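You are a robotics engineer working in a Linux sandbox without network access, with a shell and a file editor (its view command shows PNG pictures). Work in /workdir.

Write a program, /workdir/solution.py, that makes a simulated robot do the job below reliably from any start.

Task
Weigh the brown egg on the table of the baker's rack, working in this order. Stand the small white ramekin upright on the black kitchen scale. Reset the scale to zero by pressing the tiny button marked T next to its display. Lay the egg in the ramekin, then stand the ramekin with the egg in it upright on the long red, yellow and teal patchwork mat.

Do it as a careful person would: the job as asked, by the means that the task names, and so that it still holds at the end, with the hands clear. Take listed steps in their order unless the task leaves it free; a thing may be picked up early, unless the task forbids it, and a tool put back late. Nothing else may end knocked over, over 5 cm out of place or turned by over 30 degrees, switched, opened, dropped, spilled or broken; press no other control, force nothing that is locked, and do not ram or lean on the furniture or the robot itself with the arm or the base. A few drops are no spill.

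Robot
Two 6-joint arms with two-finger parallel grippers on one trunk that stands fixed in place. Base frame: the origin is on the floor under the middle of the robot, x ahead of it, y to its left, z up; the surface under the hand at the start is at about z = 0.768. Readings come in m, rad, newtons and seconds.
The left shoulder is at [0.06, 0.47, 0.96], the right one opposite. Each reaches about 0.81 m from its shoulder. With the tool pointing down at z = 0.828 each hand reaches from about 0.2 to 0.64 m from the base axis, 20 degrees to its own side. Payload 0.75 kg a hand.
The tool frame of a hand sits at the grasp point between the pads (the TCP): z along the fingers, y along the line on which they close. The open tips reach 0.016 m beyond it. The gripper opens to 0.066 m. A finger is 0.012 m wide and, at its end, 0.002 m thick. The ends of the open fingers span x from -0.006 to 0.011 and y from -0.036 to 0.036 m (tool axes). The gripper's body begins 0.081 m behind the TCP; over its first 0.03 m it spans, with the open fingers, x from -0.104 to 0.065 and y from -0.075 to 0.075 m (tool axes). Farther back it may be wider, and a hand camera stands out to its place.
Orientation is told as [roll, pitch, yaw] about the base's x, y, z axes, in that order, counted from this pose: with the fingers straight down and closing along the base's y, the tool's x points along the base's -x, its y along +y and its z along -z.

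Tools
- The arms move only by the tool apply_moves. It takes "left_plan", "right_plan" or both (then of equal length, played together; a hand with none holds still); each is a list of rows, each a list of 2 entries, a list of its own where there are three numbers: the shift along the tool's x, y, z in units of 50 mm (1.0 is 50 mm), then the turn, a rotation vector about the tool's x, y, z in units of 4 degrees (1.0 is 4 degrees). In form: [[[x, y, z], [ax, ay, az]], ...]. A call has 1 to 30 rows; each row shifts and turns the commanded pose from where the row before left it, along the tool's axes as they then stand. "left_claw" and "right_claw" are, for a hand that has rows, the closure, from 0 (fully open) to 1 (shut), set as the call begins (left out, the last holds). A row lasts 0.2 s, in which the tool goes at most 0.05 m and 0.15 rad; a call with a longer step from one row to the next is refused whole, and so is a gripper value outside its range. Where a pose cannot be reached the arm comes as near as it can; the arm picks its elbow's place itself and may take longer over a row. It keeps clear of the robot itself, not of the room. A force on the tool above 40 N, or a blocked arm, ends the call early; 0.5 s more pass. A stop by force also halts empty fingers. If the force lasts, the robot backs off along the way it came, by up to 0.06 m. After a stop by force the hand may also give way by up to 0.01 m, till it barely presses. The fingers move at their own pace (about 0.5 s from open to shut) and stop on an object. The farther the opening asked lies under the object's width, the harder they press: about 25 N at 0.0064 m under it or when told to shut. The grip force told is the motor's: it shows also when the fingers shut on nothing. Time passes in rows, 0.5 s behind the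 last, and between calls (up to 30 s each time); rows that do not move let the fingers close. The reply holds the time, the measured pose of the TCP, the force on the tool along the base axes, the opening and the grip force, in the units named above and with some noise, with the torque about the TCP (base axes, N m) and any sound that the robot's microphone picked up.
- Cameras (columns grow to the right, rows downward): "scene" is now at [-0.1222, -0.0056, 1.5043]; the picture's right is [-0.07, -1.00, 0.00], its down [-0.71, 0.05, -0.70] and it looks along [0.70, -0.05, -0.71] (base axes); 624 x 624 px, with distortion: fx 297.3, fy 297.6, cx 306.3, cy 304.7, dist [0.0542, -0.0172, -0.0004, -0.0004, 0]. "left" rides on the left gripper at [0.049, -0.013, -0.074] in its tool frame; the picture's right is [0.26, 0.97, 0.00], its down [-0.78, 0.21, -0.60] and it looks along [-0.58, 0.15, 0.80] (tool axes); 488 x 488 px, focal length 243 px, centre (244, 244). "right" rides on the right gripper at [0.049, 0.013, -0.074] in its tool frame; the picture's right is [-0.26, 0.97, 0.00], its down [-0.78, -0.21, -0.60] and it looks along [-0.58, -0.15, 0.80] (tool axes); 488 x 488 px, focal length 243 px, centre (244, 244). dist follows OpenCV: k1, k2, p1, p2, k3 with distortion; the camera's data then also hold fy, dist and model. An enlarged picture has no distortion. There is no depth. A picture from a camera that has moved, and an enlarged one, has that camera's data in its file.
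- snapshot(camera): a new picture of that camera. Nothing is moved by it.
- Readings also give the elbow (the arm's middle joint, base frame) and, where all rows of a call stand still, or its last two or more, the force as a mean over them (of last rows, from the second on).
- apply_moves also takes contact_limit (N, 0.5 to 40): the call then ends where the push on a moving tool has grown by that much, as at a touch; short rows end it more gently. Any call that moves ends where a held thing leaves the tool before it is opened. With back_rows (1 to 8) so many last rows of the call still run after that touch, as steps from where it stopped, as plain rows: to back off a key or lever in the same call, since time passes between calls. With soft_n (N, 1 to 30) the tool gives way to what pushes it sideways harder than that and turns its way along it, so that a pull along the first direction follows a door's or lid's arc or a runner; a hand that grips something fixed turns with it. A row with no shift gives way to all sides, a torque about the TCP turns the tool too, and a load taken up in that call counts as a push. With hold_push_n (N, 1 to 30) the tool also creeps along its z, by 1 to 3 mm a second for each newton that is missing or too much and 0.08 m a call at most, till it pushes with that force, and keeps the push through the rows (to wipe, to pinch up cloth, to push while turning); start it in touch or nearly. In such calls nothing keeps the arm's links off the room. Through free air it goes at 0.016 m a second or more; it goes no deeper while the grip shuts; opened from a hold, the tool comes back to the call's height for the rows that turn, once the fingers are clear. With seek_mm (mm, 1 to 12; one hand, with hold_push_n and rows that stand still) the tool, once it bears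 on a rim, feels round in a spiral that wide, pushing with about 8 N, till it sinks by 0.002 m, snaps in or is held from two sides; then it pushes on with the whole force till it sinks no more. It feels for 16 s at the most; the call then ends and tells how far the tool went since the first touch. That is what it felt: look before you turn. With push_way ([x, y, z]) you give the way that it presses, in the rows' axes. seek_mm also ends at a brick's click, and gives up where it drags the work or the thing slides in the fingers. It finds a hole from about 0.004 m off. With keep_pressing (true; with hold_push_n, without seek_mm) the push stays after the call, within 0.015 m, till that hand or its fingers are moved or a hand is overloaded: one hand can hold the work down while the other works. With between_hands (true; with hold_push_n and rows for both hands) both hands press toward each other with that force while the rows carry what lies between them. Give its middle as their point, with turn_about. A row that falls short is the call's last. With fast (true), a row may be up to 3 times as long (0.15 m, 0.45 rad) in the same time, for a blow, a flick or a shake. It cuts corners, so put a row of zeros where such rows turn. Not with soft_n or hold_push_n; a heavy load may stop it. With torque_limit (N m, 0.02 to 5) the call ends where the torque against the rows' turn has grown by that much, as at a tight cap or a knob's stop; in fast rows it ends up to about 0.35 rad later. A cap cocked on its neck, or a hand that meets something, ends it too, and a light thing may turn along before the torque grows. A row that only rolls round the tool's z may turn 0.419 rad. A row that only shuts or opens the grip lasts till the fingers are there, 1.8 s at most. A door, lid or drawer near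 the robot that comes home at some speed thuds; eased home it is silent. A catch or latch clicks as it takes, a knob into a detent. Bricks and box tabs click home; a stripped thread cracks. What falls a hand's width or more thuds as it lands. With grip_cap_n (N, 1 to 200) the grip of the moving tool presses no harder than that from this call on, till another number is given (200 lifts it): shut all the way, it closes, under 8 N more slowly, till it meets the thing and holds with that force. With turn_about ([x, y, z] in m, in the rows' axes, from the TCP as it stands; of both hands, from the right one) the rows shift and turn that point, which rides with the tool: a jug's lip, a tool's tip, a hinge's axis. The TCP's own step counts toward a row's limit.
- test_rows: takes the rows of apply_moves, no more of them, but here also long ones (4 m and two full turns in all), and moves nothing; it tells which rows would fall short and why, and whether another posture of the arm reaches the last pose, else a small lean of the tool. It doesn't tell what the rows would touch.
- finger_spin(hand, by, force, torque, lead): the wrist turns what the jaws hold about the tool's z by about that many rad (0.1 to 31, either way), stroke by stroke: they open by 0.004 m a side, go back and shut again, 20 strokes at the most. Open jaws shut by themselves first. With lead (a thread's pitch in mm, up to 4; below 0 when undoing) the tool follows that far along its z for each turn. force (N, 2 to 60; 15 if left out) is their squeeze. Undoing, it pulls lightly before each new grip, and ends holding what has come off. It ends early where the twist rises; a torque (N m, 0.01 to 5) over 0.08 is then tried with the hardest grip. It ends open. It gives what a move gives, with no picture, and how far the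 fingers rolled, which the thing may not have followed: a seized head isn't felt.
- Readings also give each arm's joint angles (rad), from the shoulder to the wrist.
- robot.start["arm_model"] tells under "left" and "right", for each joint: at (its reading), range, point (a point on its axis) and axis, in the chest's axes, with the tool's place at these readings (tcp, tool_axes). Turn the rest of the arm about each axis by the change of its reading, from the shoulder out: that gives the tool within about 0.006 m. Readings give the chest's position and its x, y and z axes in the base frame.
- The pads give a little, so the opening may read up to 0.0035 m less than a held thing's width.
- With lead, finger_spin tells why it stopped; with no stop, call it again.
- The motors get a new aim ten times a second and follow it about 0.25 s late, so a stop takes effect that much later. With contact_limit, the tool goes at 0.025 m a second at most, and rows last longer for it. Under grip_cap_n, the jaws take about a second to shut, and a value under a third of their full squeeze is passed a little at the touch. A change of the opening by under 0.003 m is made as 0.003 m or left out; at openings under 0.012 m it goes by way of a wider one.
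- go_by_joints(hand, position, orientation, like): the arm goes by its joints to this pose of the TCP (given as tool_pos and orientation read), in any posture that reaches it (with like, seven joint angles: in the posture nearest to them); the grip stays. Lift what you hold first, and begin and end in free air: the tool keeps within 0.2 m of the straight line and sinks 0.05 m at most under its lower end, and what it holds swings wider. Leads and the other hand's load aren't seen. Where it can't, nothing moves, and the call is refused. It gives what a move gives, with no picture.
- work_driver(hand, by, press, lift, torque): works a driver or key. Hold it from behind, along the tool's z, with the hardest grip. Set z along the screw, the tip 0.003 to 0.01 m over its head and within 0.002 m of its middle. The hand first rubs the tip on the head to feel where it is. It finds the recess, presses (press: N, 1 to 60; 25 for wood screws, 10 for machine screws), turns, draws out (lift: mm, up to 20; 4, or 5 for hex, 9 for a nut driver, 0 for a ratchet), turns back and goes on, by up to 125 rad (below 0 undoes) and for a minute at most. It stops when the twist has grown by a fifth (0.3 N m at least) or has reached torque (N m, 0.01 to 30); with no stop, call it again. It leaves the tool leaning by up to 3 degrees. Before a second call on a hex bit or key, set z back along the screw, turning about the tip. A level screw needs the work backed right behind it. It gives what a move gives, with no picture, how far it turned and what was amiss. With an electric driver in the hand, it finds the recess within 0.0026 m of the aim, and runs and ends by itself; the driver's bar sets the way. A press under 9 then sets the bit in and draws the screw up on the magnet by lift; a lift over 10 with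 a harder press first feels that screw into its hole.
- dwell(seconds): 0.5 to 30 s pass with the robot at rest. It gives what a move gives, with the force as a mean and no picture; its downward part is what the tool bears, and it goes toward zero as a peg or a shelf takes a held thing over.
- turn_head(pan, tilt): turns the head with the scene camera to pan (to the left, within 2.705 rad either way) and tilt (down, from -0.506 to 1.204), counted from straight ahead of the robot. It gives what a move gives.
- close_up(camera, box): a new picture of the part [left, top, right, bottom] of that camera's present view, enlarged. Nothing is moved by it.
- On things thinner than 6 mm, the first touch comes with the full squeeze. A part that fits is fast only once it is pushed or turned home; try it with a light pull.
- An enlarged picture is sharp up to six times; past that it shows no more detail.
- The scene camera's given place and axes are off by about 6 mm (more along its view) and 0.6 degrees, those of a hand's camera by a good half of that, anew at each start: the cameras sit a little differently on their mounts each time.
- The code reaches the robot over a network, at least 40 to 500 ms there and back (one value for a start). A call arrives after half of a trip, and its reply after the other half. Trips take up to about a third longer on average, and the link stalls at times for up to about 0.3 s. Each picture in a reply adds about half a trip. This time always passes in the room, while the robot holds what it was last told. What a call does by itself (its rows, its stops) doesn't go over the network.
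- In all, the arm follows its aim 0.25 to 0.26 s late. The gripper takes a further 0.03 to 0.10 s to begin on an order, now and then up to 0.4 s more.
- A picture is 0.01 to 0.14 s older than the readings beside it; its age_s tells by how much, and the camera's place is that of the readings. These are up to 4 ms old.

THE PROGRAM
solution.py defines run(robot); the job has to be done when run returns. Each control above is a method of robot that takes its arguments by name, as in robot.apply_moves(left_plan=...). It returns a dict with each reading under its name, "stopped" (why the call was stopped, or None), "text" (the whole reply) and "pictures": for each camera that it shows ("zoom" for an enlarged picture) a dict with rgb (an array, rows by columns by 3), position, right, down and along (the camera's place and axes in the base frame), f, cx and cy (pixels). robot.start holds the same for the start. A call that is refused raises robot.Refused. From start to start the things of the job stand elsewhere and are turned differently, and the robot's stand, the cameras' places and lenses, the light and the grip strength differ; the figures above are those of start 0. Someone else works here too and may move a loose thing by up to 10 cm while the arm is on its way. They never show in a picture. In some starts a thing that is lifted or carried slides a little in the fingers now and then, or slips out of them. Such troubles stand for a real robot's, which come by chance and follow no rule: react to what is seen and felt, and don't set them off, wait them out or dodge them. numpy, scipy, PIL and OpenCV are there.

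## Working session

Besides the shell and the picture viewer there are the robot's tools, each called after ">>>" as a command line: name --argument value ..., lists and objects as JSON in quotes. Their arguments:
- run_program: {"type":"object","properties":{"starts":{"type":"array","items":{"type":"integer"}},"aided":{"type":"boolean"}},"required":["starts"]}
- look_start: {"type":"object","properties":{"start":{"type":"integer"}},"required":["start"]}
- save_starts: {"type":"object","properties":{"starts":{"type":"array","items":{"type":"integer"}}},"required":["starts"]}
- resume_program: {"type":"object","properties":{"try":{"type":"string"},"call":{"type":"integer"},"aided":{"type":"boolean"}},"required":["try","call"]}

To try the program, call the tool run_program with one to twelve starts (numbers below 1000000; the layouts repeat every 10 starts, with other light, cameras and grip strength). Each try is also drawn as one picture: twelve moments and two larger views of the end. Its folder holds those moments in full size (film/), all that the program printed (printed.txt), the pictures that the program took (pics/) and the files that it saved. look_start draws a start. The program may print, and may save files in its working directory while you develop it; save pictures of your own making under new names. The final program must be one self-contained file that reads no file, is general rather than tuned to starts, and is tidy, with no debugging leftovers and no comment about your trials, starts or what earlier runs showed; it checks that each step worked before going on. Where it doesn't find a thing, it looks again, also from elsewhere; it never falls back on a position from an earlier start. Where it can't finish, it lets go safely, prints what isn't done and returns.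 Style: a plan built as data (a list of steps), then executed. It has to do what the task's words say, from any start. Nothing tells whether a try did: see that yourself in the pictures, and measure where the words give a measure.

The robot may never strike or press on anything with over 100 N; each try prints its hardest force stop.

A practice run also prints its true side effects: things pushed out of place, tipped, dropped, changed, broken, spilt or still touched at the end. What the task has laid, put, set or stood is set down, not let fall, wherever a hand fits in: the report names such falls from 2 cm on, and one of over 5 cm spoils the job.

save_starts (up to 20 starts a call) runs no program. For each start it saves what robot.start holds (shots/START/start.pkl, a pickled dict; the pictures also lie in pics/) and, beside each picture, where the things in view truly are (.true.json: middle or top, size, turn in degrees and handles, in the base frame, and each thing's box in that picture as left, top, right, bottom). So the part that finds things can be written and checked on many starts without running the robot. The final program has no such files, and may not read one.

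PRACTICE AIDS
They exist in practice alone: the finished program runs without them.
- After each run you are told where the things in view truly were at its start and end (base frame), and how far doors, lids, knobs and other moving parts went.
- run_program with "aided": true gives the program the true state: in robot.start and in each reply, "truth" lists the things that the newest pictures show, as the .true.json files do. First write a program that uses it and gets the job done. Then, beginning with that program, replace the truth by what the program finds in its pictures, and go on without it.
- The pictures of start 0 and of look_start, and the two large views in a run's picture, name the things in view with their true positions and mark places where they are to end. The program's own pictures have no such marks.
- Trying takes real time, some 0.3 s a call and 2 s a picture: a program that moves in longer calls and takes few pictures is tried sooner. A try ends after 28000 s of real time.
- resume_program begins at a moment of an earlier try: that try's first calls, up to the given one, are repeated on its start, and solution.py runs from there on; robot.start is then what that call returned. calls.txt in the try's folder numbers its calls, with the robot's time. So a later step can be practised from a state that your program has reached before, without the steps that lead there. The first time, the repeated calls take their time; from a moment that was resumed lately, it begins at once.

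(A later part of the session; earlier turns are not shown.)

View /workdir/m0.png

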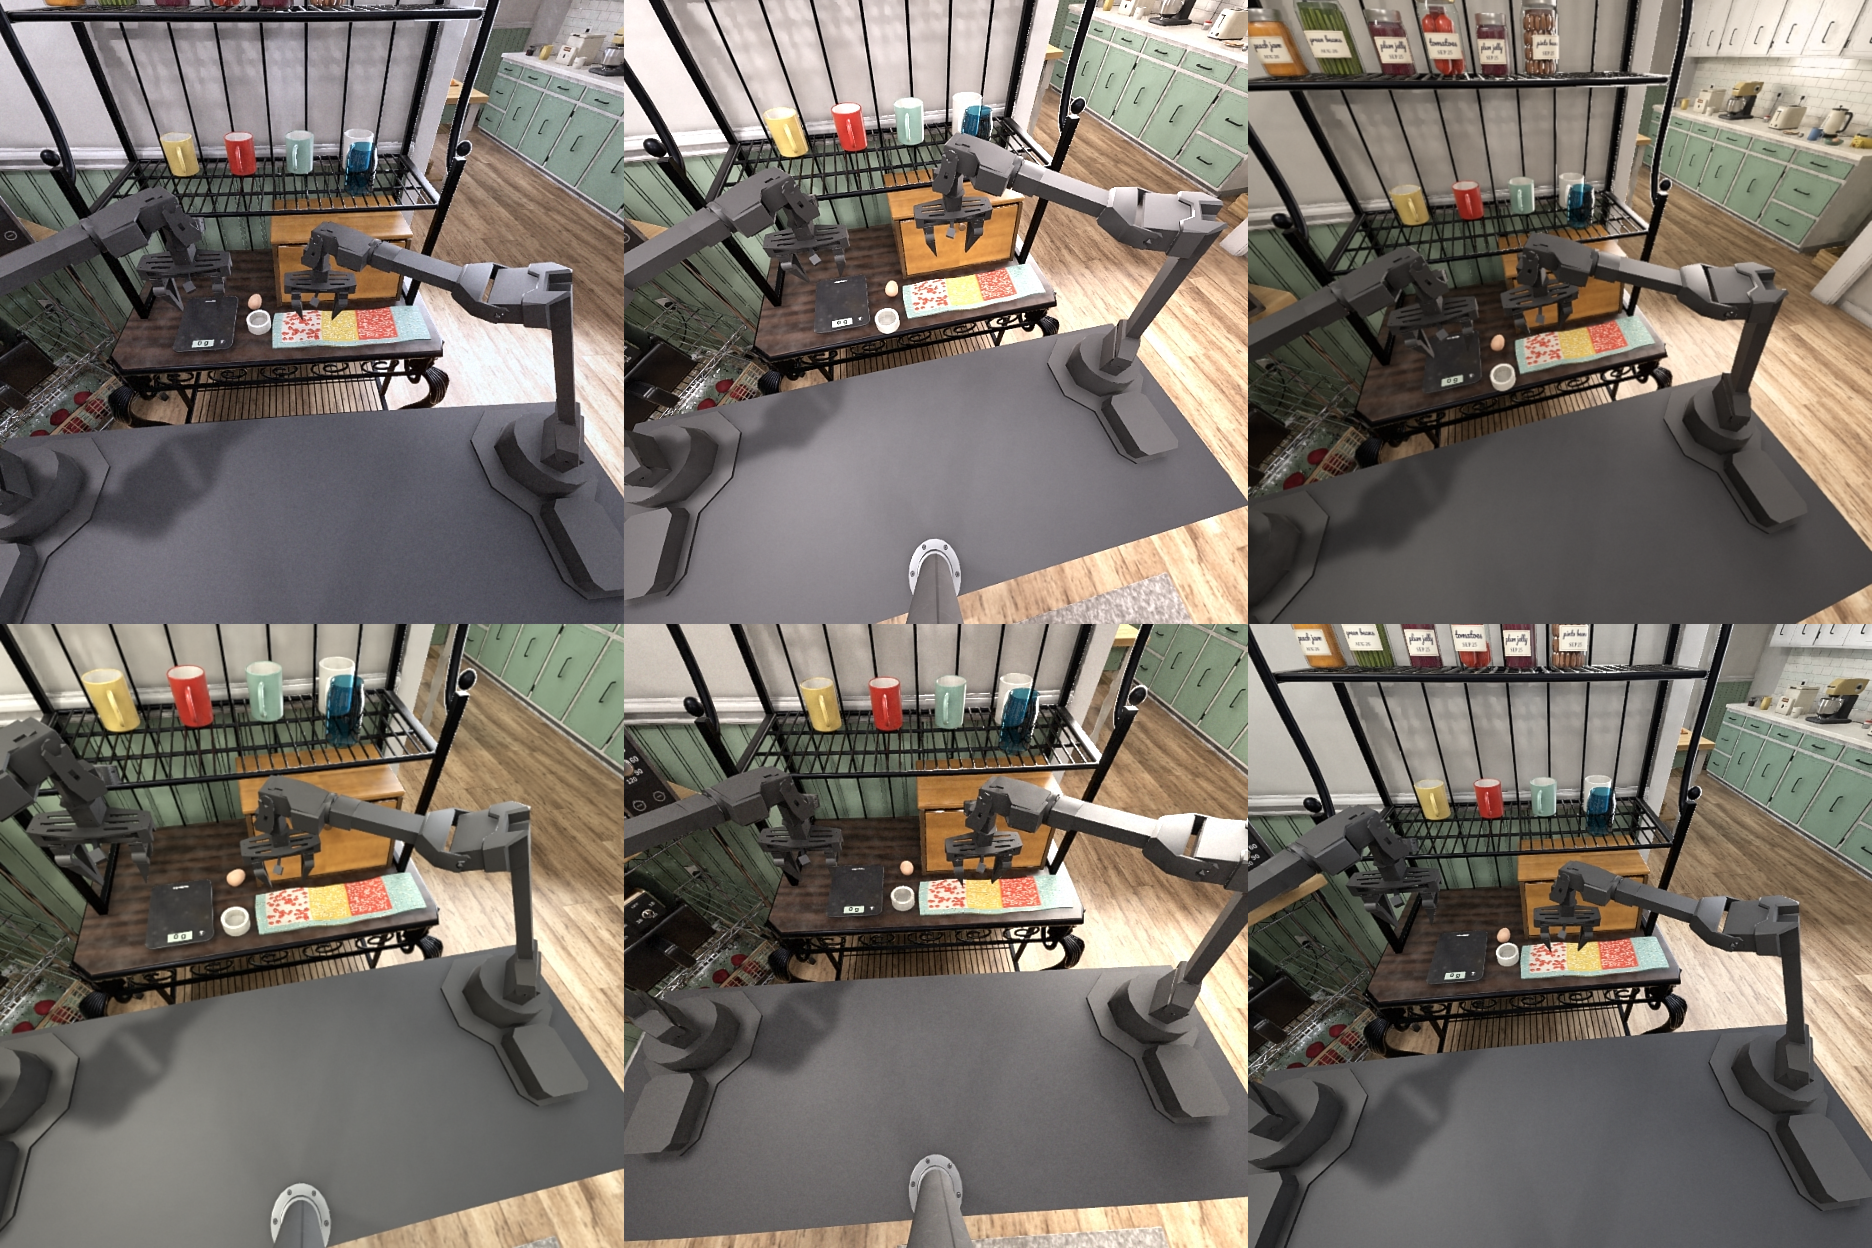

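View /workdir/m1.png

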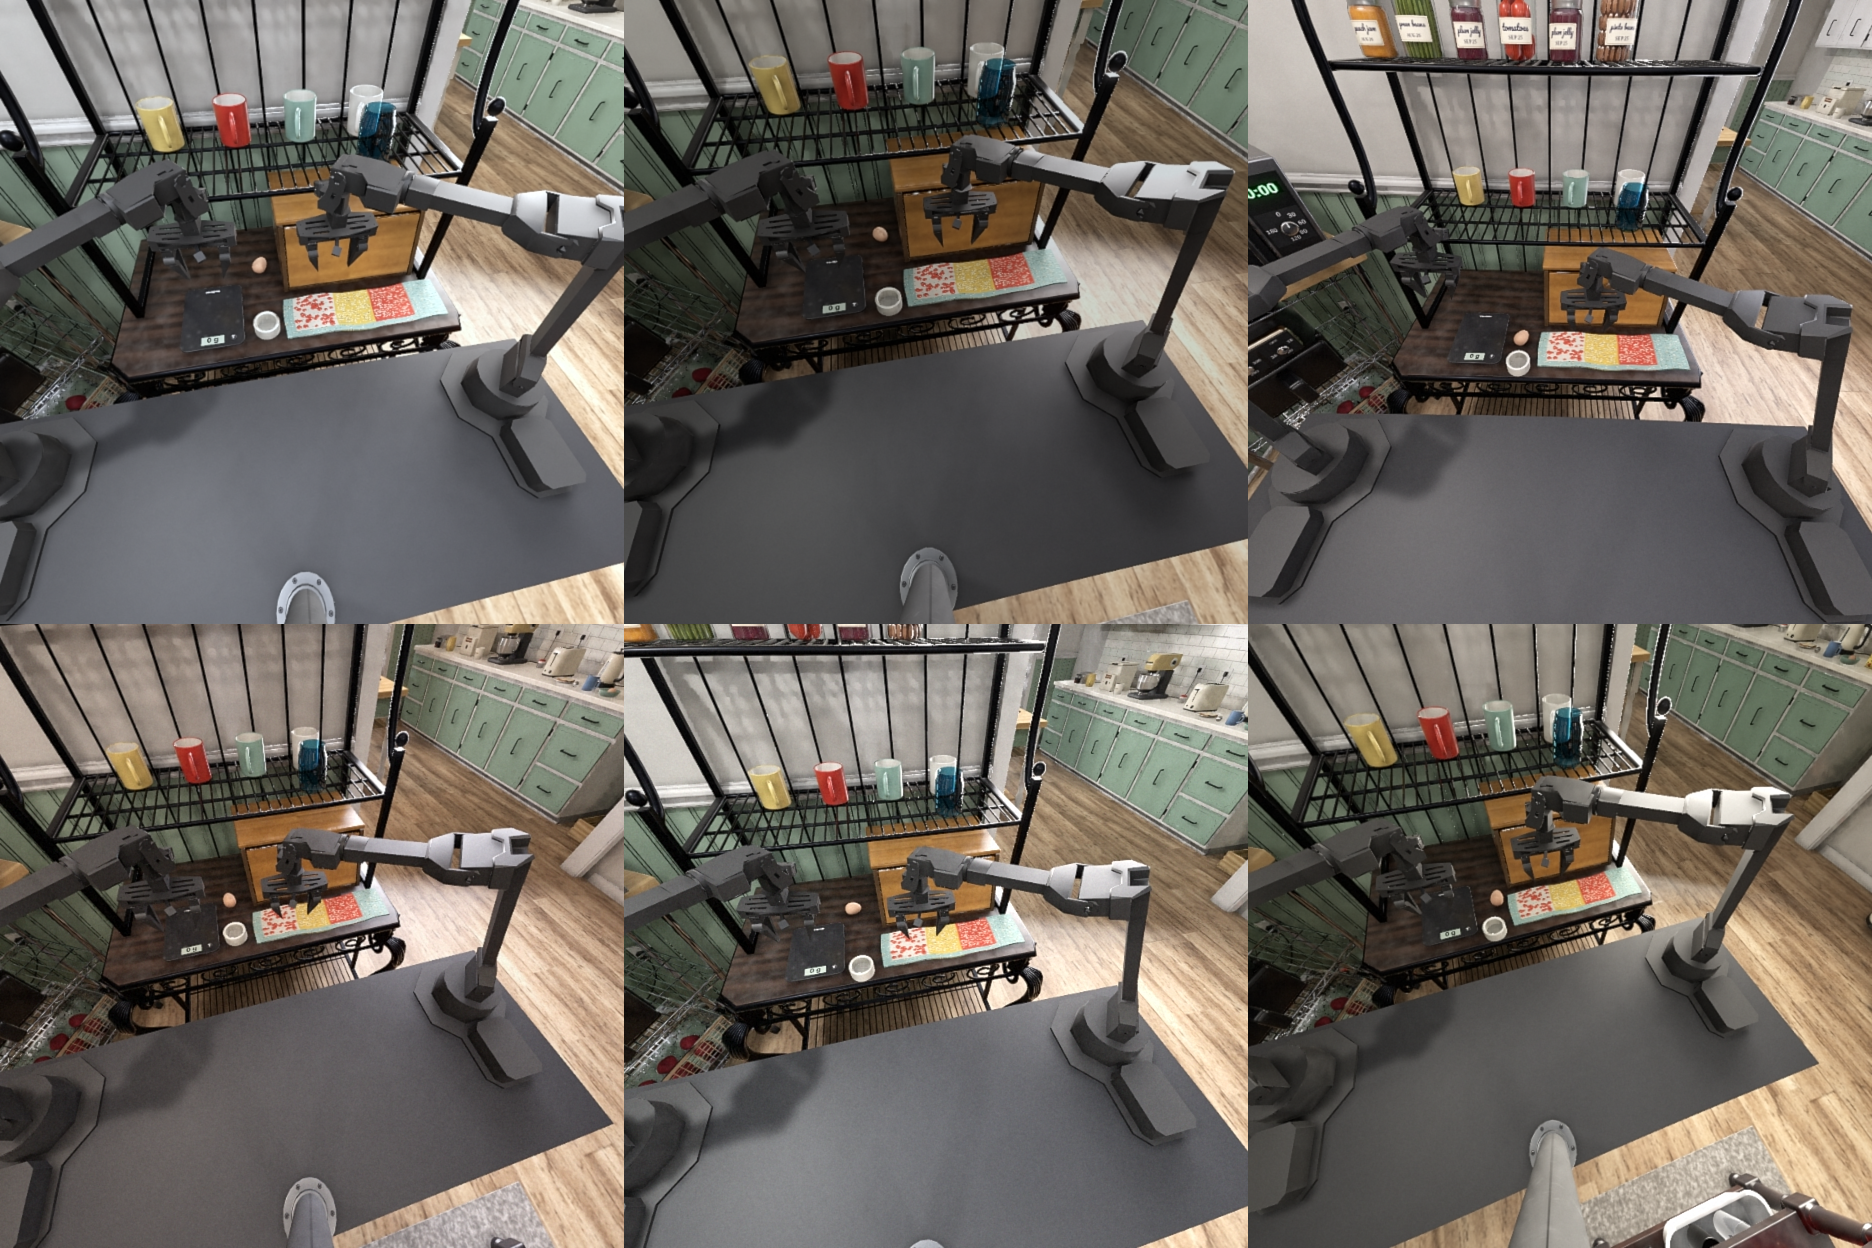

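```bash
cd /workdir; python3 -c "
from PIL import Image
W=Image.new('RGB',(488*3,488*2))
for k,i in enumerate([0,7,9]):
    W.paste(Image.open(f'shots/{i}/pics/000_left.png'),(k*488,0))
    W.paste(Image.open(f'shots/{i}/pics/000_right.png'),(k*488,488))
W.save('m0.png')
"
```

```text
(no output)
```

View /workdir/m0.png

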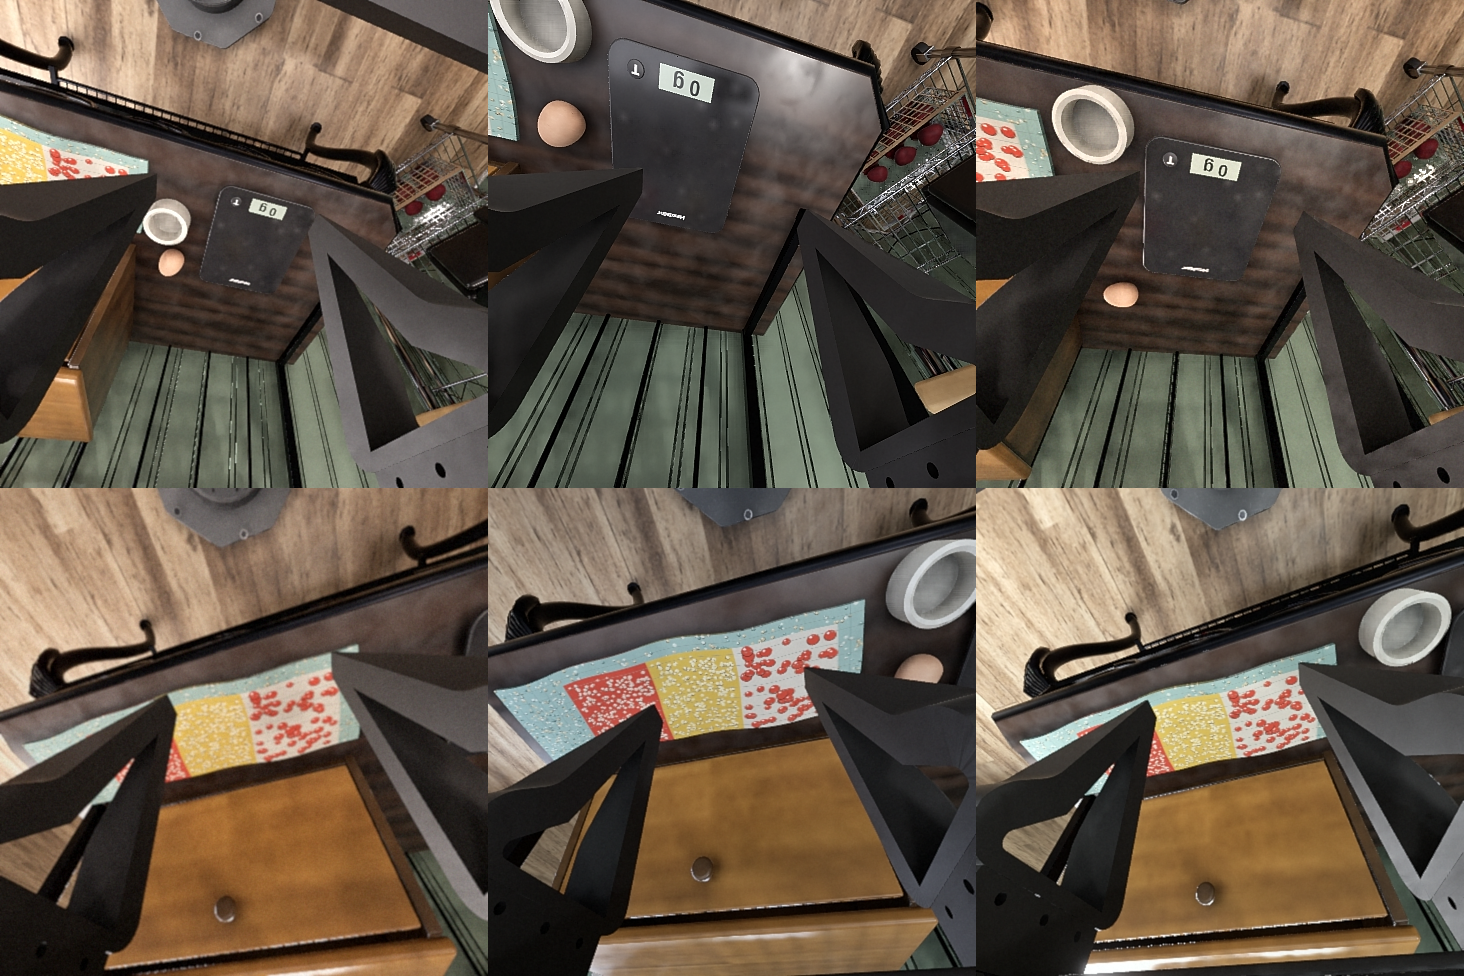

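```bash
cd /workdir; mkdir -p dev; cat > dev/base.py <<'E'
import numpy as np, pickle, os, time
from scipy.spatial.transform import Rotation as Rot
R0=np.diag([-1.,1,-1])
def meas(r,h):
    return np.array(r[h+'_tool_pos']), Rot.from_euler('xyz',r[h+'_orientation']).as_matrix()@R0
def ori(roll=0,pitch=0,yaw=0):
    return Rot.from_euler('xyz',[roll,pitch,yaw],degrees=True).as_matrix()@R0
def rows(p0,R0_,p1,R1,step=0.03,ang=0.12,tail=0):
    rv=Rot.from_matrix(R0_.T@R1).as_rotvec()
    n=max(1,int(np.ceil(max(np.linalg.norm(p1-p0)/step,np.linalg.norm(rv)/ang))))
    out=[];R=R0_
    for i in range(n):
        out.append([(R.T@(p1-p0)/n/0.05).tolist(),(np.degrees(rv/n)/4).tolist()])
        R=R@Rot.from_rotvec(rv/n).as_matrix()
    return out+[[[0,0,0],[0,0,0]]]*tail
class Dev:
    def __init__(s,robot):
        s.robot=robot; s.last=robot.start; s.log=[('start',None,robot.start)]
        s.cmd={h:meas(robot.start,h) for h in('left','right')}
    def call(s,name,**k):
        r=getattr(s.robot,name)(**k); s.log.append((name,k,r))
        if 'left_tool_pos' in r: s.last=r
        return r
    def go(s,h,p,R,claw=None,step=0.03,tail=0,**k):
        p=np.array(p,float)
        rs=rows(*s.cmd[h],p,R,step=step,tail=tail)
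        while rs:
            kk=dict(k); kk[h+'_plan']=rs[:30]; rs=rs[30:]
            if claw is not None: kk[h+'_claw']=claw
            r=s.call('apply_moves',**kk)
        s.cmd[h]=(p,R)
        pm,Rm=meas(r,h)
        print(len(s.log)-1,'go',h,p.round(4),'err mm',((pm-p)*1000).round(1),'deg',np.degrees(Rot.from_matrix(Rm@R.T).as_rotvec()).round(2),'F',r[h+'_force'],'w',r[h+'_gripper_width'],r[h+'_finger_force'],'t',r['time'],r['stopped'],list(r['pictures']))
        return r
    def save(s):
        pickle.dump(s.log,open('log.pkl','wb'))
E
cat dev/base.py > solution.py; cat >> solution.py <<'E'
def run(robot):
    d=Dev(robot)
    print(os.getcwd())
    try:
        r=d.call('close_up',camera='scene',box=[160,260,290,390]); print(r['text'],r.keys(), {k:v for k,v in r['pictures']['zoom'].items() if k!='rgb'})
        r=d.go('right',[0.30,-0.25,1.0],ori()); print(r['text'],r.keys())
        r=d.go('left',[0.40,0.15,0.95],ori())
        r=d.call('snapshot',camera='left'); print(r['text'],r.keys())
        for i in range(3): d.go('left',[0.40,0.15,0.95],ori())
        r=d.go('left',[0.46,0.10,0.87],ori())
        d.call('snapshot',camera='left')
        r=d.go('left',[0.50,0.13,0.84],ori())
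        d.call('snapshot',camera='left')
        r=d.go('left',[0.434,0.205,0.84],ori(),claw=1)
        d.call('snapshot',camera='left')
        r=d.go('left',[0.35,0.1,0.95],ori(),claw=0)
        d.go('right',[0.35,-0.13,0.95],ori(roll=45)@Rot.from_euler('z',-90,degrees=True).as_matrix())
        d.call('snapshot',camera='right')
        d.call('close_up',camera='scene',box=[150,200,350,400])
        r=d.go('left',[0.35,0.1,0.95],ori(yaw=-90),claw=0)
        d.call('snapshot',camera='right')
        d.call('close_up',camera='scene',box=[150,200,350,400])
        r=d.go('left',[0.35,0.1,0.95],ori(pitch=-45,yaw=-60),claw=0)
        d.call('snapshot',camera='right')
        d.call('close_up',camera='scene',box=[150,200,350,400])
        r=d.call('test_rows',left_plan=[[[0,0,10],[0,0,0]]]); print(r)
    finally:
        d.save()
E
```

```text
(no output)
```

>>> run_program --starts '[0]' --aided true

```text
start 0: the program ran to its end; ended at 25 s after 24 calls; force stops 0; side effects: none; picture: runs/002_start0/film.png
truly, at the start (base frame, m): ramekin middle [0.506, 0.101, 0.787], turned -1.0 degrees; kitchen scale pan top [0.538, 0.26, 0.788], turned -90.0 degrees; kitchen scale tare button middle [0.434, 0.205, 0.789], slid to -0.0 (shut 0.0, open 0.002); hen egg middle [0.595, 0.117, 0.791], turned -16.0 degrees; quilted table mat middle [0.481, -0.183, 0.773], its own corners [[0.552, -0.424, 0.773], [0.551, 0.052, 0.773], [0.413, 0.058, 0.773], [0.414, -0.419, 0.773]], 100% lying open; bread box door middle [0.614, -0.165, 0.882], turned to -0.0 degrees (shut 0.0, open 92.0); kitchen scale middle [0.52, 0.26, 0.779], turned -90.0 degrees; blue canning jar middle [0.665, -0.2, 1.181], turned 90.0 degrees
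truly, at the end (base frame, m): ramekin middle [0.506, 0.101, 0.787], turned -1.0 degrees; kitchen scale pan top [0.538, 0.26, 0.788], turned -90.0 degrees; kitchen scale tare button middle [0.434, 0.205, 0.789], slid to -0.0 (shut 0.0, open 0.002); hen egg middle [0.595, 0.117, 0.791], turned -16.0 degrees; quilted table mat middle [0.481, -0.183, 0.773], its own corners [[0.552, -0.424, 0.773], [0.551, 0.052, 0.773], [0.413, 0.058, 0.773], [0.414, -0.419, 0.773]], 100% lying open; bread box door middle [0.614, -0.165, 0.882], turned to -0.0 degrees (shut 0.0, open 92.0); kitchen scale middle [0.52, 0.26, 0.779], turned -90.0 degrees; blue canning jar middle [0.665, -0.2, 1.181], turned 90.0 degrees; bread box middle [0.739, -0.165, 0.884], turned -90.0 degrees
truly, parts that move: kitchen scale tare button slides from 0 (shut) to 2 (open) mm: -0 at the start, -0 to -0 on the way, -0 at the end; bread box door turns from 0 (shut) to 92 (open) degrees: -0 at the start, -0 to -0 on the way, -0 at the end
.8 -11.7] deg [ 0.57  1.26 -0.12] F [15.9, -12.0, -5.8] w 0.0 18.7 t 11.7 None []
14 go left [0.35 0.1  0.95] err mm [ -1.    1.5 -16.9] deg [ 1.26  1.09 -0.13] F [0.4, 1.2, -8.1] w 0.066 0.0 t 13.8 None []
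15 go right [ 0.35 -0.13  0.95] err mm [-2.4 -2.1  4. ] deg [ 0.38 -0.12 -0.05] F [-10.3, -5.2, -0.2] w 0.066 0.0 t 17.6 None []
18 go left [0.35 0.1  0.95] err mm [ -0.2   0.5 -10.7] deg [1.32 0.8  0.23] F [0.1, -1.3, -4.3] w 0.066 0.1 t 21.6 None []
21 go left [0.35 0.1  0.95] err mm [ 2.1 -0.6 -9.4] deg [ 1.25  0.62 -0.25] F [11.3, -11.4, -2.8] w 0.066 0.1 t 24.6 None []
{'stopped': None, 'text': 'left hand would fall short: row 1 (row 1: joint 2 at its end (1 is at the shoulder); short by 0.169 m and 0.0 rad; no clear posture reaches the last pose from here)', 'left hand would fall short': 'row 1 (row 1: joint 2 at its end (1 is at the shoulder); short by 0.169 m and 0.0 rad; no clear posture reaches the last pose from here)', 'truth': [{'name': 'ramekin', 'centre': [0.506, 0.101, 0.787], 'size': [0.072, 0.072, 0.035], 'yaw': -1.0, 'tilt': 0, 'foot_top_z': [0.77, 0.805]}, {'name': 'kitchen scale pan', 'top': [0.538, 0.26, 0.788], 'size': [0.146, 0.14], 'yaw': -90.0}, {'name': 'kitchen scale tare button', 'centre': [0.434, 0.205, 0.789], 'handles': [[0.434, 0.205, 0.791]], 'moves': 'slides', 'axis': [0.0, 0.0, -1.0], 'now': -0.0, 'shut_open': [0.0, 0.002]}, {'name': 'hen egg', 'centre': [0.595, 0.117, 0.791], 'size': [0.056, 0.043, 0.042], 'yaw': -16.0, 'tilt': 0, 'foot_top_z': [0.77, 0.812]}, {'name': 'quilted table mat', 'centre': [0.481, -0.183, 0.773], 'corners': [[0.413, 0.058, 0.773], [0.414, -0.419, 0.773], [0.552, -0.424, 0.773], [0.551, 0.052, 0.773]], 'top_z': 0.775, 'own_corners': [[0.552, -0.424, 0.773], [0.551, 0.052, 0.773], [0.413, 0.058, 0.773], [0.414, -0.419, 0.773]], 'lies_open': 1.0}, {'name': 'bread box door', 'centre': [0.614, -0.165, 0.882], 'handles': [[0.602, -0.165, 0.948]], 'moves': 'turns', 'axis': [0.0, -1.0, 0.0], 'pivot': [0.59, -0.165,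 0.788], 'now': -0.0, 'shut_open': [0.0, 92.0]}, {'name': 'kitchen scale', 'centre': [0.52, 0.26, 0.779], 'size': [0.17, 0.22, 0.018], 'yaw': -90.0, 'tilt': 0, 'foot_top_z': [0.77, 0.788]}, {'name': 'blue canning jar', 'centre': [0.665, -0.2, 1.181], 'size': [0.08, 0.078, 0.11], 'yaw': 90.0, 'tilt': 0, 'foot_top_z': [1.126, 1.236]}, {'name': 'bread box', 'centre': [0.739, -0.165, 0.884], 'size': [0.43, 0.307, 0.229], 'yaw': -90.0, 'tilt': 0, 'foot_top_z': [0.77, 0.999]}], 'pictures': {}}
```

```bash
cd /workdir; ls runs/002_start0 runs/002_start0/*/; cut -c1-900 runs/002_start0/printed.txt; cat runs/002_start0/calls.txt | cut -c1-200
```

```text
runs/002_start0:
calls.txt
film
film.png
log.pkl
pics
printed.txt
solution.py

runs/002_start0/film/:
00_0s.png
01_0s.png
02_5s.png
03_5s.png
04_12s.png
05_12s.png
06_18s.png
07_18s.png
08_25s.png
09_25s.png
10_25s.png
11_25s.png

runs/002_start0/pics/:
000_left.json
000_left.png
000_right.json
000_right.png
000_scene.json
000_scene.png
001_zoom.json
001_zoom.png
004_left.json
004_left.png
010_left.json
010_left.png
012_left.json
012_left.png
015_left.json
015_left.png
019_right.json
019_right.png
020_zoom.json
020_zoom.png
022_right.json
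022_right.png
023_zoom.json
023_zoom.png
026_right.json
026_right.png
027_zoom.json
027_zoom.png
/workdir/runs/002_start0
4.82 times; it has an f, cx and cy of its own dict_keys(['stopped', 'text', '4.82 times; it has an f, cx and cy of its own', 'truth', 'pictures']) {'position': array([-0.1222, -0.0056,  1.5043]), 'right': array([-0.066 , -0.9978,  0.    ]), 'down': array([-0.711 ,  0.0471, -0.7016]), 'along': array([ 0.7001, -0.0463, -0.7126]), 'f': 1433.4, 'cx': 699.4, 'cy': 214.9, 'age_s': 0.034}
2 go right [ 0.3  -0.25  1.  ] err mm [ 1.7  1.1 -1.6] deg [-0.11  0.52 -0.23] F [8.7, 8.8, 3.0] w 0.066 0.0 t 2.3 None []
time: 2.3
left_tool_pos: [0.3095, 0.1738, 1.0802]
left_orientation: [0.008, 0.005, 0.0]
left_force: [1.6, -3.9, 3.1]
left_wrist_torque: [0.24, 0.22, -0.01]
left_gripper_width: 0.066
left_finger_force: 0.0
left_joint angles: [0.871, 0.105, 0.0, 1.374, 0.0, 1.674, 0.871]
left_elbow: [0.1182, 0.4009, 1.2518]
right_tool_pos: [0.3017, -0.2489, 0.9984]
right_orientation: [-0.002, 0.009, -0.004]
right_force: [8.7, 8.8, 3.0]
right_wrist_torque: [-0.29, 0.2, 0.0]
right_gripper_width: 0.066
right_finger_force: 0.0
right_joint angles: [0.738, -0.077, 0.0, 1.868, 0.005, 1.36, 0.74]
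right_elbow: [0.0868, -0.446, 1.2639]
right joints allow a turn about the tool's z of: [2.269, -3.665]
chest position: [-0.0001, -0.0001, 0.96]
chest axes: [[1.0, 0.0, 0.0], [0.0, 1.0, 0.0], [0.0, 0.0, 1.0]]
head pan, tilt: [-0.066, 0.792] dict_keys(['stopped', 'text', 'time', 'left_tool_pos', 'left_orientation', 'left_force', 'left_wrist_torque', 'left_gripper_width', 'left_finger_force', 'left_joint angles', 'left_elbow', 'right_tool_pos', 'right_orientation', 'right_force', 'right_wrist_torque', 'right_gripper_width', 'right_finger_force', 'right_joint angles', 'right_elbow', "right joints allow a turn about the tool's z of", 'chest position', 'chest axes', 'head pan, tilt', 'truth', 'pictures'])
3 go left [0.4  0.15 0.95] err mm [-2.9 -1.5  3.3] deg [ 0.11 -0.   -0.11] F [-13.6, 12.6, -2.6] w 0.066 0.0 t 4.2 None []
taken dict_keys(['stopped', 'text', 'taken', 'truth', 'pictures'])
5 go left [0.4  0.15 0.95] err mm [-2.1 -1.9  2.8] deg [ 0.11 -0.   -0.11] F [-13.4, 11.3, -2.0] w 0.066 0.0 t 5.3 None []
6 go left [0.4  0.15 0.95] err mm [-1.9 -2.   2.9] deg [-0.   -0.11 -0.11] F [-12.1, 11.7, -2.2] w 0.066 0.0 t 6.2 None []
7 go left [0.4  0.15 0.95] err mm [-1.7 -2.1  3. ] deg [-0.   -0.11 -0.11] F [-11.6, 10.3, -1.0] w 0.066 0.1 t 7.1 None []
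8 go left [0.46 0.1  0.87] err mm [-1.6 -1.   3.8] deg [-0.   -0.11 -0.11] F [-19.5, 15.3, -1.7] w 0.066 0.0 t 8.6 None []
10 go left [0.5  0.13 0.84] err mm [-3.5 -1.4  2.3] deg [ 0.23  0.17 -0.11] F [-20.2, 15.5, 0.7] w 0.066 0.0 t 10.0 None []
12 go left [0.434 0.205 0.84 ] err mm [ -2.5  -1.8 -11.7] deg [ 0.57  1.26 -0.12] F [15.9, -12.0, -5.8] w 0.0 18.7 t 11.7 None []
14 go left [0.35 0.1  0.95] err mm [ -1.    1.5 -16.9] deg [ 1.26  1.09 -0.13] F [0.4, 1.2, -8.1] w 0.066 0.0 t 13.8 None []
15 go right [ 0.35 -0.13  0.95] err mm [-2.4 -2.1  4. ] deg [ 0.38 -0.12 -0.05] F [-10.3, -5.2, -0.2] w 0.066 0.0 t 17.6 None []
18 go left [0.35 0.1  0.95] err mm [ -0.2   0.5 -10.7] deg [1.32 0.8  0.23] F [0.1, -1.3, -4.3] w 0.066 0.1 t 21.6 None []
21 go left [0.35 0.1  0.95] err mm [ 2.1 -0.6 -9.4] deg [ 1.25  0.62 -0.25] F [11.3, -11.4, -2.8] w 0.066 0.1 t 24.6 None []
{'stopped': None, 'text': 'left hand would fall short: row 1 (row 1: joint 2 at its end (1 is at the shoulder); short by 0.169 m and 0.0 rad; no clear posture reaches the last pose from here)', 'left hand would fall short': 'row 1 (row 1: joint 2 at its end (1 is at the shoulder); short by 0.169 m and 0.0 rad; no clear posture reaches the last pose from here)', 'truth': [{'name': 'ramekin', 'centre': [0.506, 0.101, 0.787], 'size': [0.072, 0.072, 0.035], 'yaw': -1.0, 'tilt': 0, 'foot_top_z': [0.77, 0.805]}, {'name': 'kitchen scale pan', 'top': [0.538, 0.26, 0.788], 'size': [0.146, 0.14], 'yaw': -90.0}, {'name': 'kitchen scale tare button', 'centre': [0.434, 0.205, 0.789], 'handles': [[0.434, 0.205, 0.791]], 'moves': 'slides', 'axis': [0.0, 0.0, -1.0], 'now': -0.0, 'shut_open': [0.0, 0.002]}, {'name': 'hen egg', 'centre': [0.595, 0.117, 0.791], 'size': [0.056, 0.043, 0.042], 'yaw': -16.0, 
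1 0.1 s close_up
2 2.3 s apply_moves
3 4.2 s apply_moves
4 4.4 s snapshot
5 5.3 s apply_moves
6 6.2 s apply_moves
7 7.1 s apply_moves
8 8.6 s apply_moves
9 8.8 s snapshot
10 10.0 s apply_moves
11 10.1 s snapshot
12 11.7 s apply_moves
13 11.9 s snapshot
14 13.8 s apply_moves
15 17.6 s apply_moves
16 17.7 s snapshot
17 18.0 s close_up
18 21.6 s apply_moves
19 21.7 s snapshot
20 22.2 s close_up
21 24.6 s apply_moves
22 24.7 s snapshot
23 25.0 s close_up
24 25.3 s test_rows
```

View /workdir/runs/002_start0/film.png

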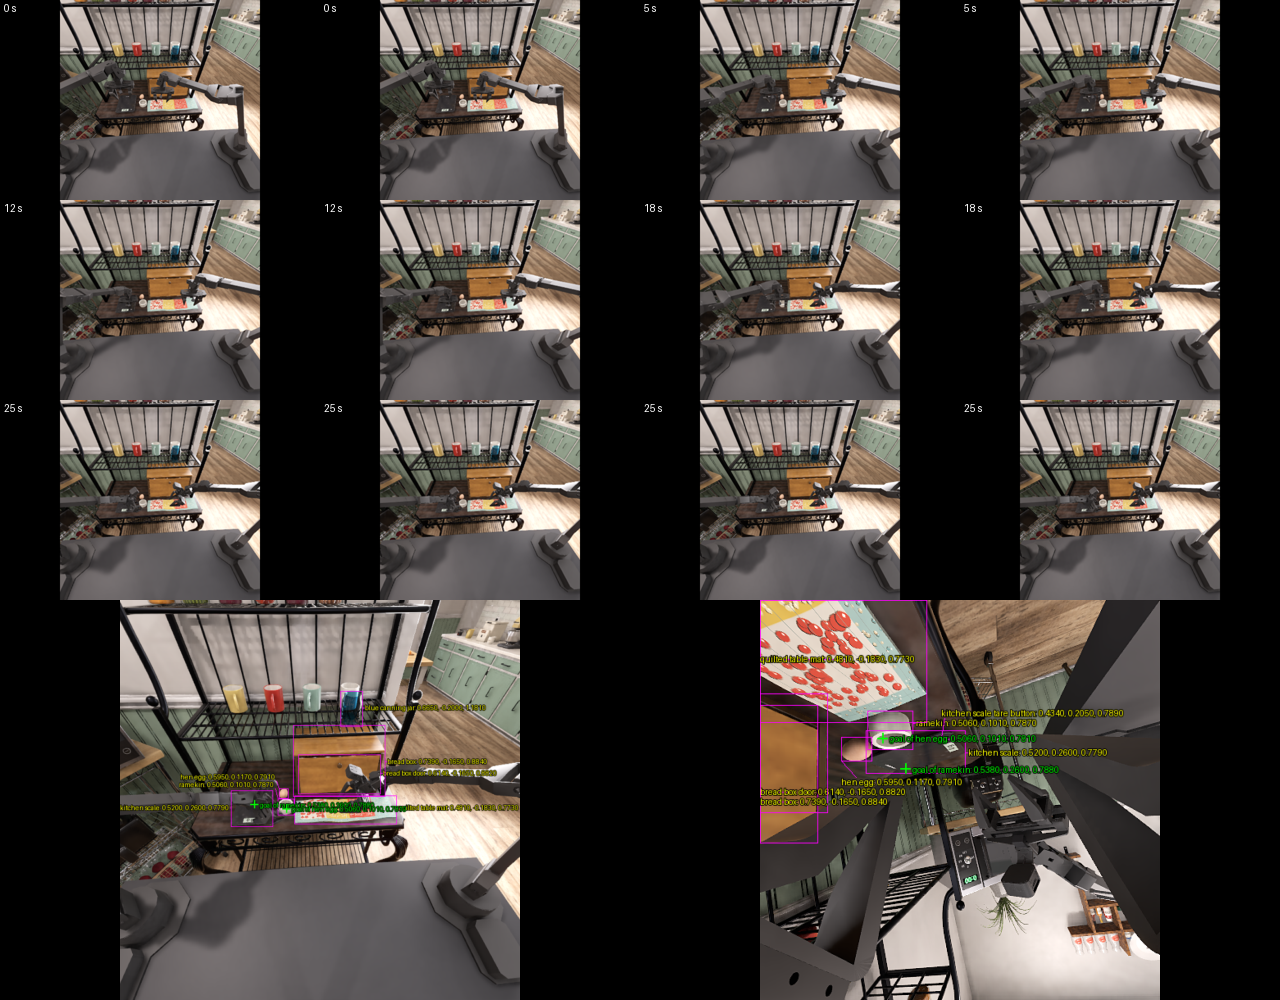

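```bash
cd /workdir; cat > dev/mont.py <<'E'
import sys
from PIL import Image, ImageDraw
def mont(files,out,cols=3,size=488):
    rows=(len(files)+cols-1)//cols
    W=Image.new('RGB',(size*cols,size*rows))
    for i,f in enumerate(files):
        im=Image.open(f).convert('RGB') if isinstance(f,str) else Image.fromarray(f)
        s=size/max(im.size); im=im.resize((int(im.size[0]*s),int(im.size[1]*s)),Image.LANCZOS)
        if isinstance(f,str): ImageDraw.Draw(im).text((3,3),f.split('/')[-1],fill=(255,255,0))
        W.paste(im,((i%cols)*size,(i//cols)*size))
    W.save(out)
if __name__=='__main__':
    mont(sys.argv[4:],sys.argv[1],int(sys.argv[2]),int(sys.argv[3]))
E
P=runs/002_start0/pics; python3 dev/mont.py m0.png 3 520 $P/001_zoom.png $P/*_left.png; python3 dev/mont.py m1.png 3 600 $P/019_right.png $P/022_right.png $P/026_right.png $P/02?_zoom.png
```

```text
(no output)
```

View /workdir/m0.png

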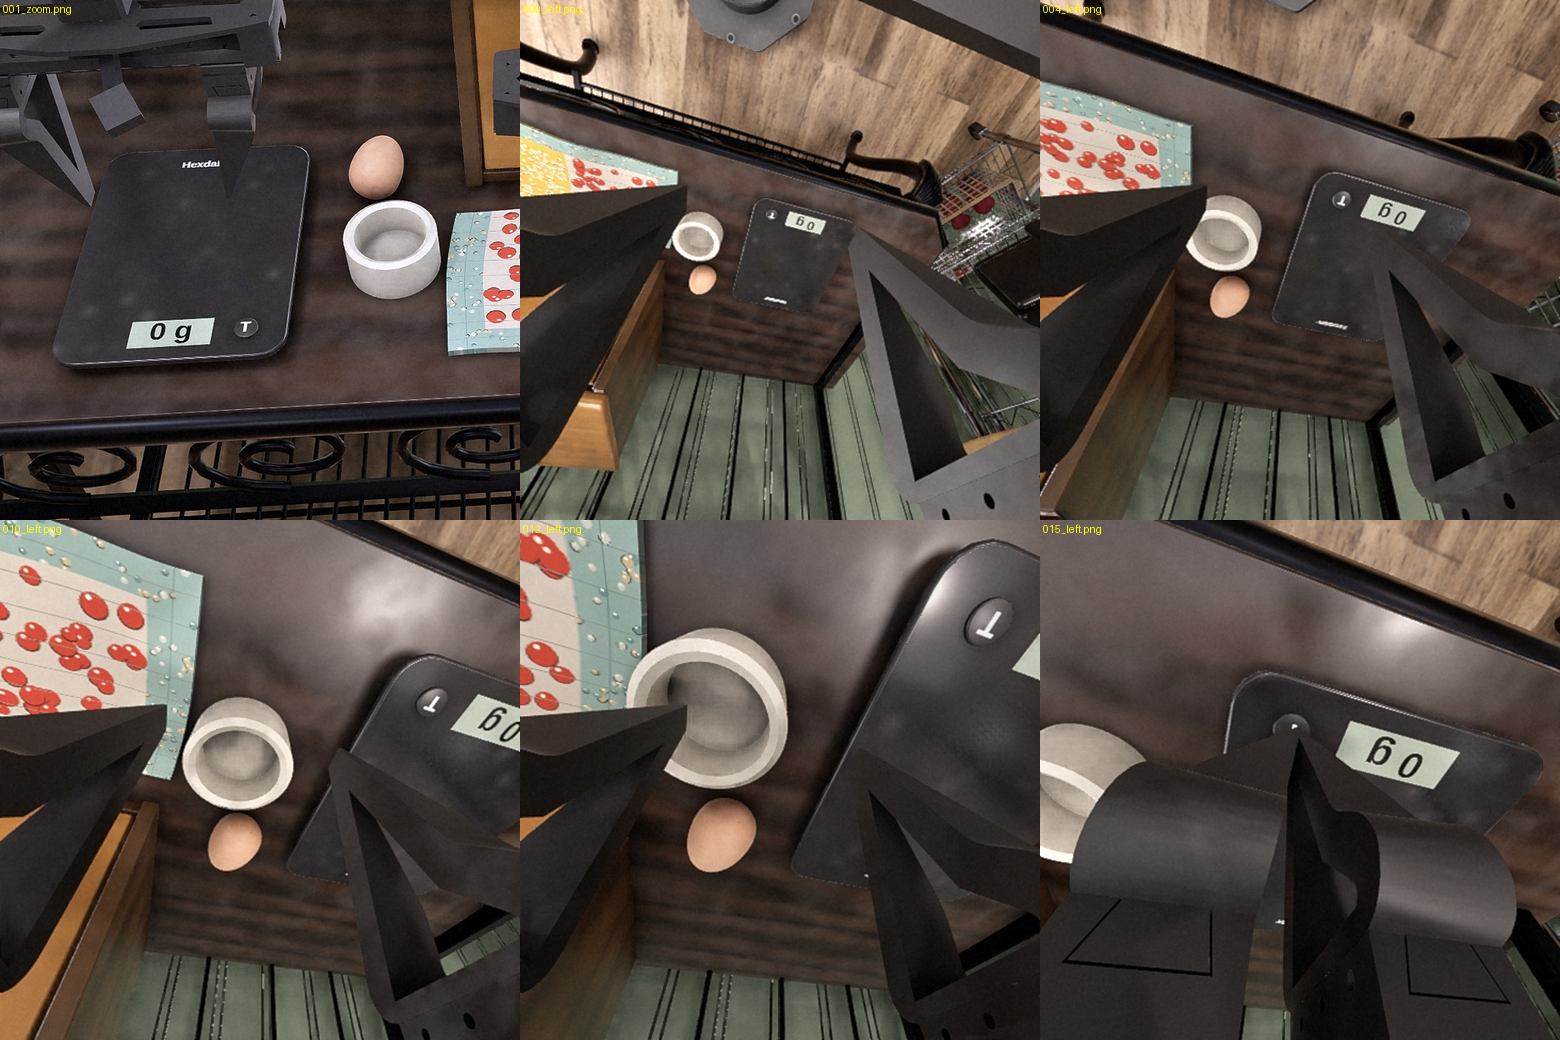

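View /workdir/m1.png

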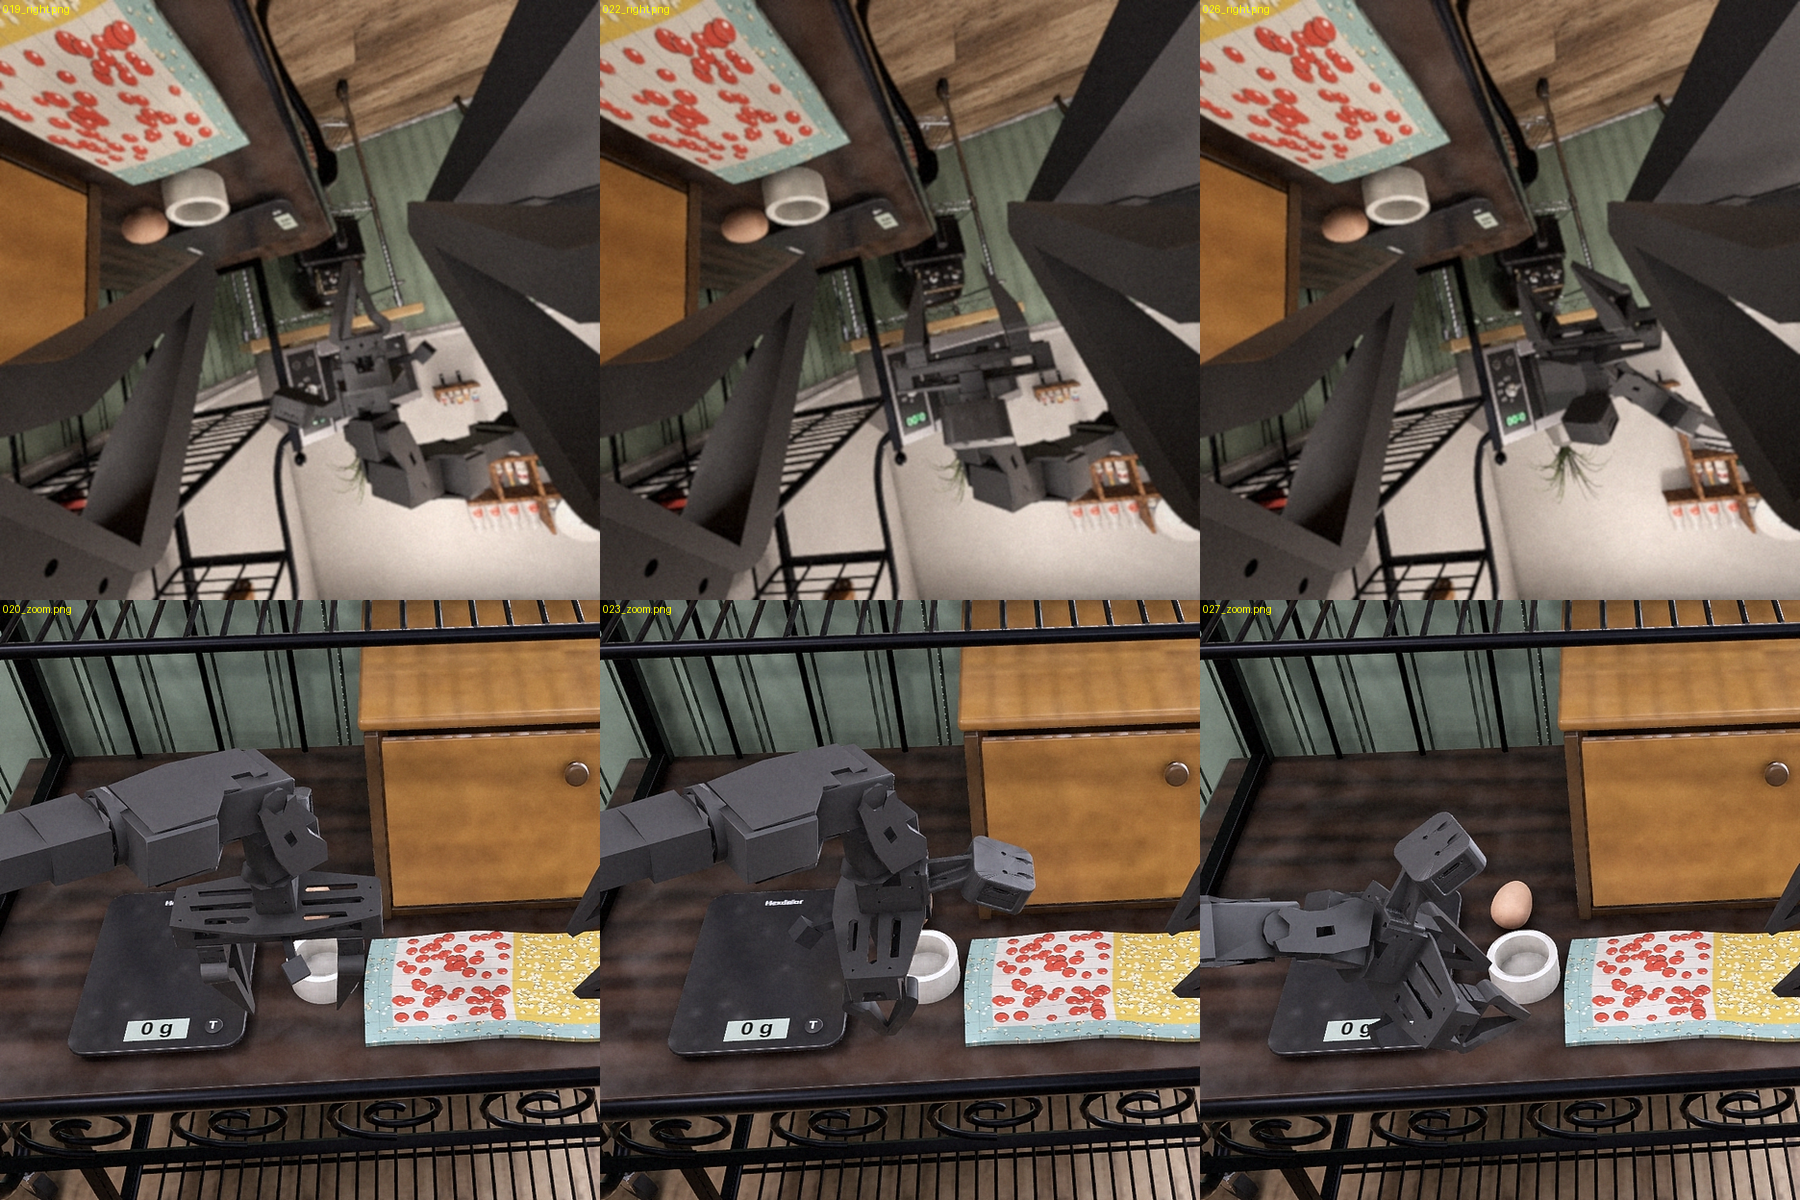

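```bash
cd /workdir; cat > dev/geo.py <<'E'
import numpy as np, cv2, pickle, json
from scipy.spatial.transform import Rotation as Rot
def axes(p): return np.array([p['right'],p['down'],p['along']]).T
def project(p,X,pos=None,A=None):
    A=axes(p) if A is None else A; pos=p['position'] if pos is None else pos
    c=(np.asarray(X,float)-pos)@A
    x=c[...,0]/c[...,2]; y=c[...,1]/c[...,2]
    if 'dist' in p:
        k1,k2,p1,p2,k3=p['dist']; r2=x*x+y*y; g=1+k1*r2+k2*r2*r2+k3*r2**3
        x,y=x*g+2*p1*x*y+p2*(r2+2*x*x), y*g+p1*(r2+2*y*y)+2*p2*x*y
    return np.stack([p['cx']+p['f']*x,p['cy']+p.get('fy',p['f'])*y],-1)
def rays(p,uv):
    uv=np.asarray(uv,float).reshape(-1,1,2)
    K=np.array([[p['f'],0,p['cx']],[0,p.get('fy',p['f']),p['cy']],[0,0,1]])
    n=cv2.undistortPoints(uv,K,np.array(p.get('dist',np.zeros(5)),float)).reshape(-1,2)
    return np.c_[n,np.ones(len(n))]@axes(p).T
def onplane(p,uv,z):
    d=rays(p,uv); return p['position']+d*((z-p['position'][2])/d[:,2])[:,None]
def ortho(p,x0,x1,y0,y1,z,res):
    xs=np.arange(x1,x0,-res); ys=np.arange(y1,y0,-res)
    X=np.stack(list(np.meshgrid(xs,ys,indexing='ij'))+[np.full((len(xs),len(ys)),z)],-1)
    uv=project(p,X).astype(np.float32)-0.5
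    return cv2.remap(p['rgb'],uv[...,0],uv[...,1],cv2.INTER_CUBIC)
def pics(run):
    L=pickle.load(open(run+'/log.pkl','rb')); out=[]
    last=L[0][2]
    for i,(n,k,r) in enumerate(L):
        if 'left_tool_pos' in r: last=r
        for c,p in r.get('pictures',{}).items(): out.append((i,c,k,p,last))
    return out
E
cat > t.py <<'E'
import sys; sys.path.insert(0,'dev')
from geo import *
from PIL import Image
P=pics('runs/002_start0')
z=[p for i,c,k,p,l in P if c=='zoom']
print([ (p['rgb'].shape,p['f']) for p in z])
im=ortho(z[0],0.38,0.68,0.04,0.38,0.788,0.0004)
Image.fromarray(im).save('m0.png')
E
python3 t.py
```

```text
[((624, 624, 3), 1433.4), ((624, 624, 3), 935.1), ((624, 624, 3), 935.1), ((624, 624, 3), 935.1)]
```

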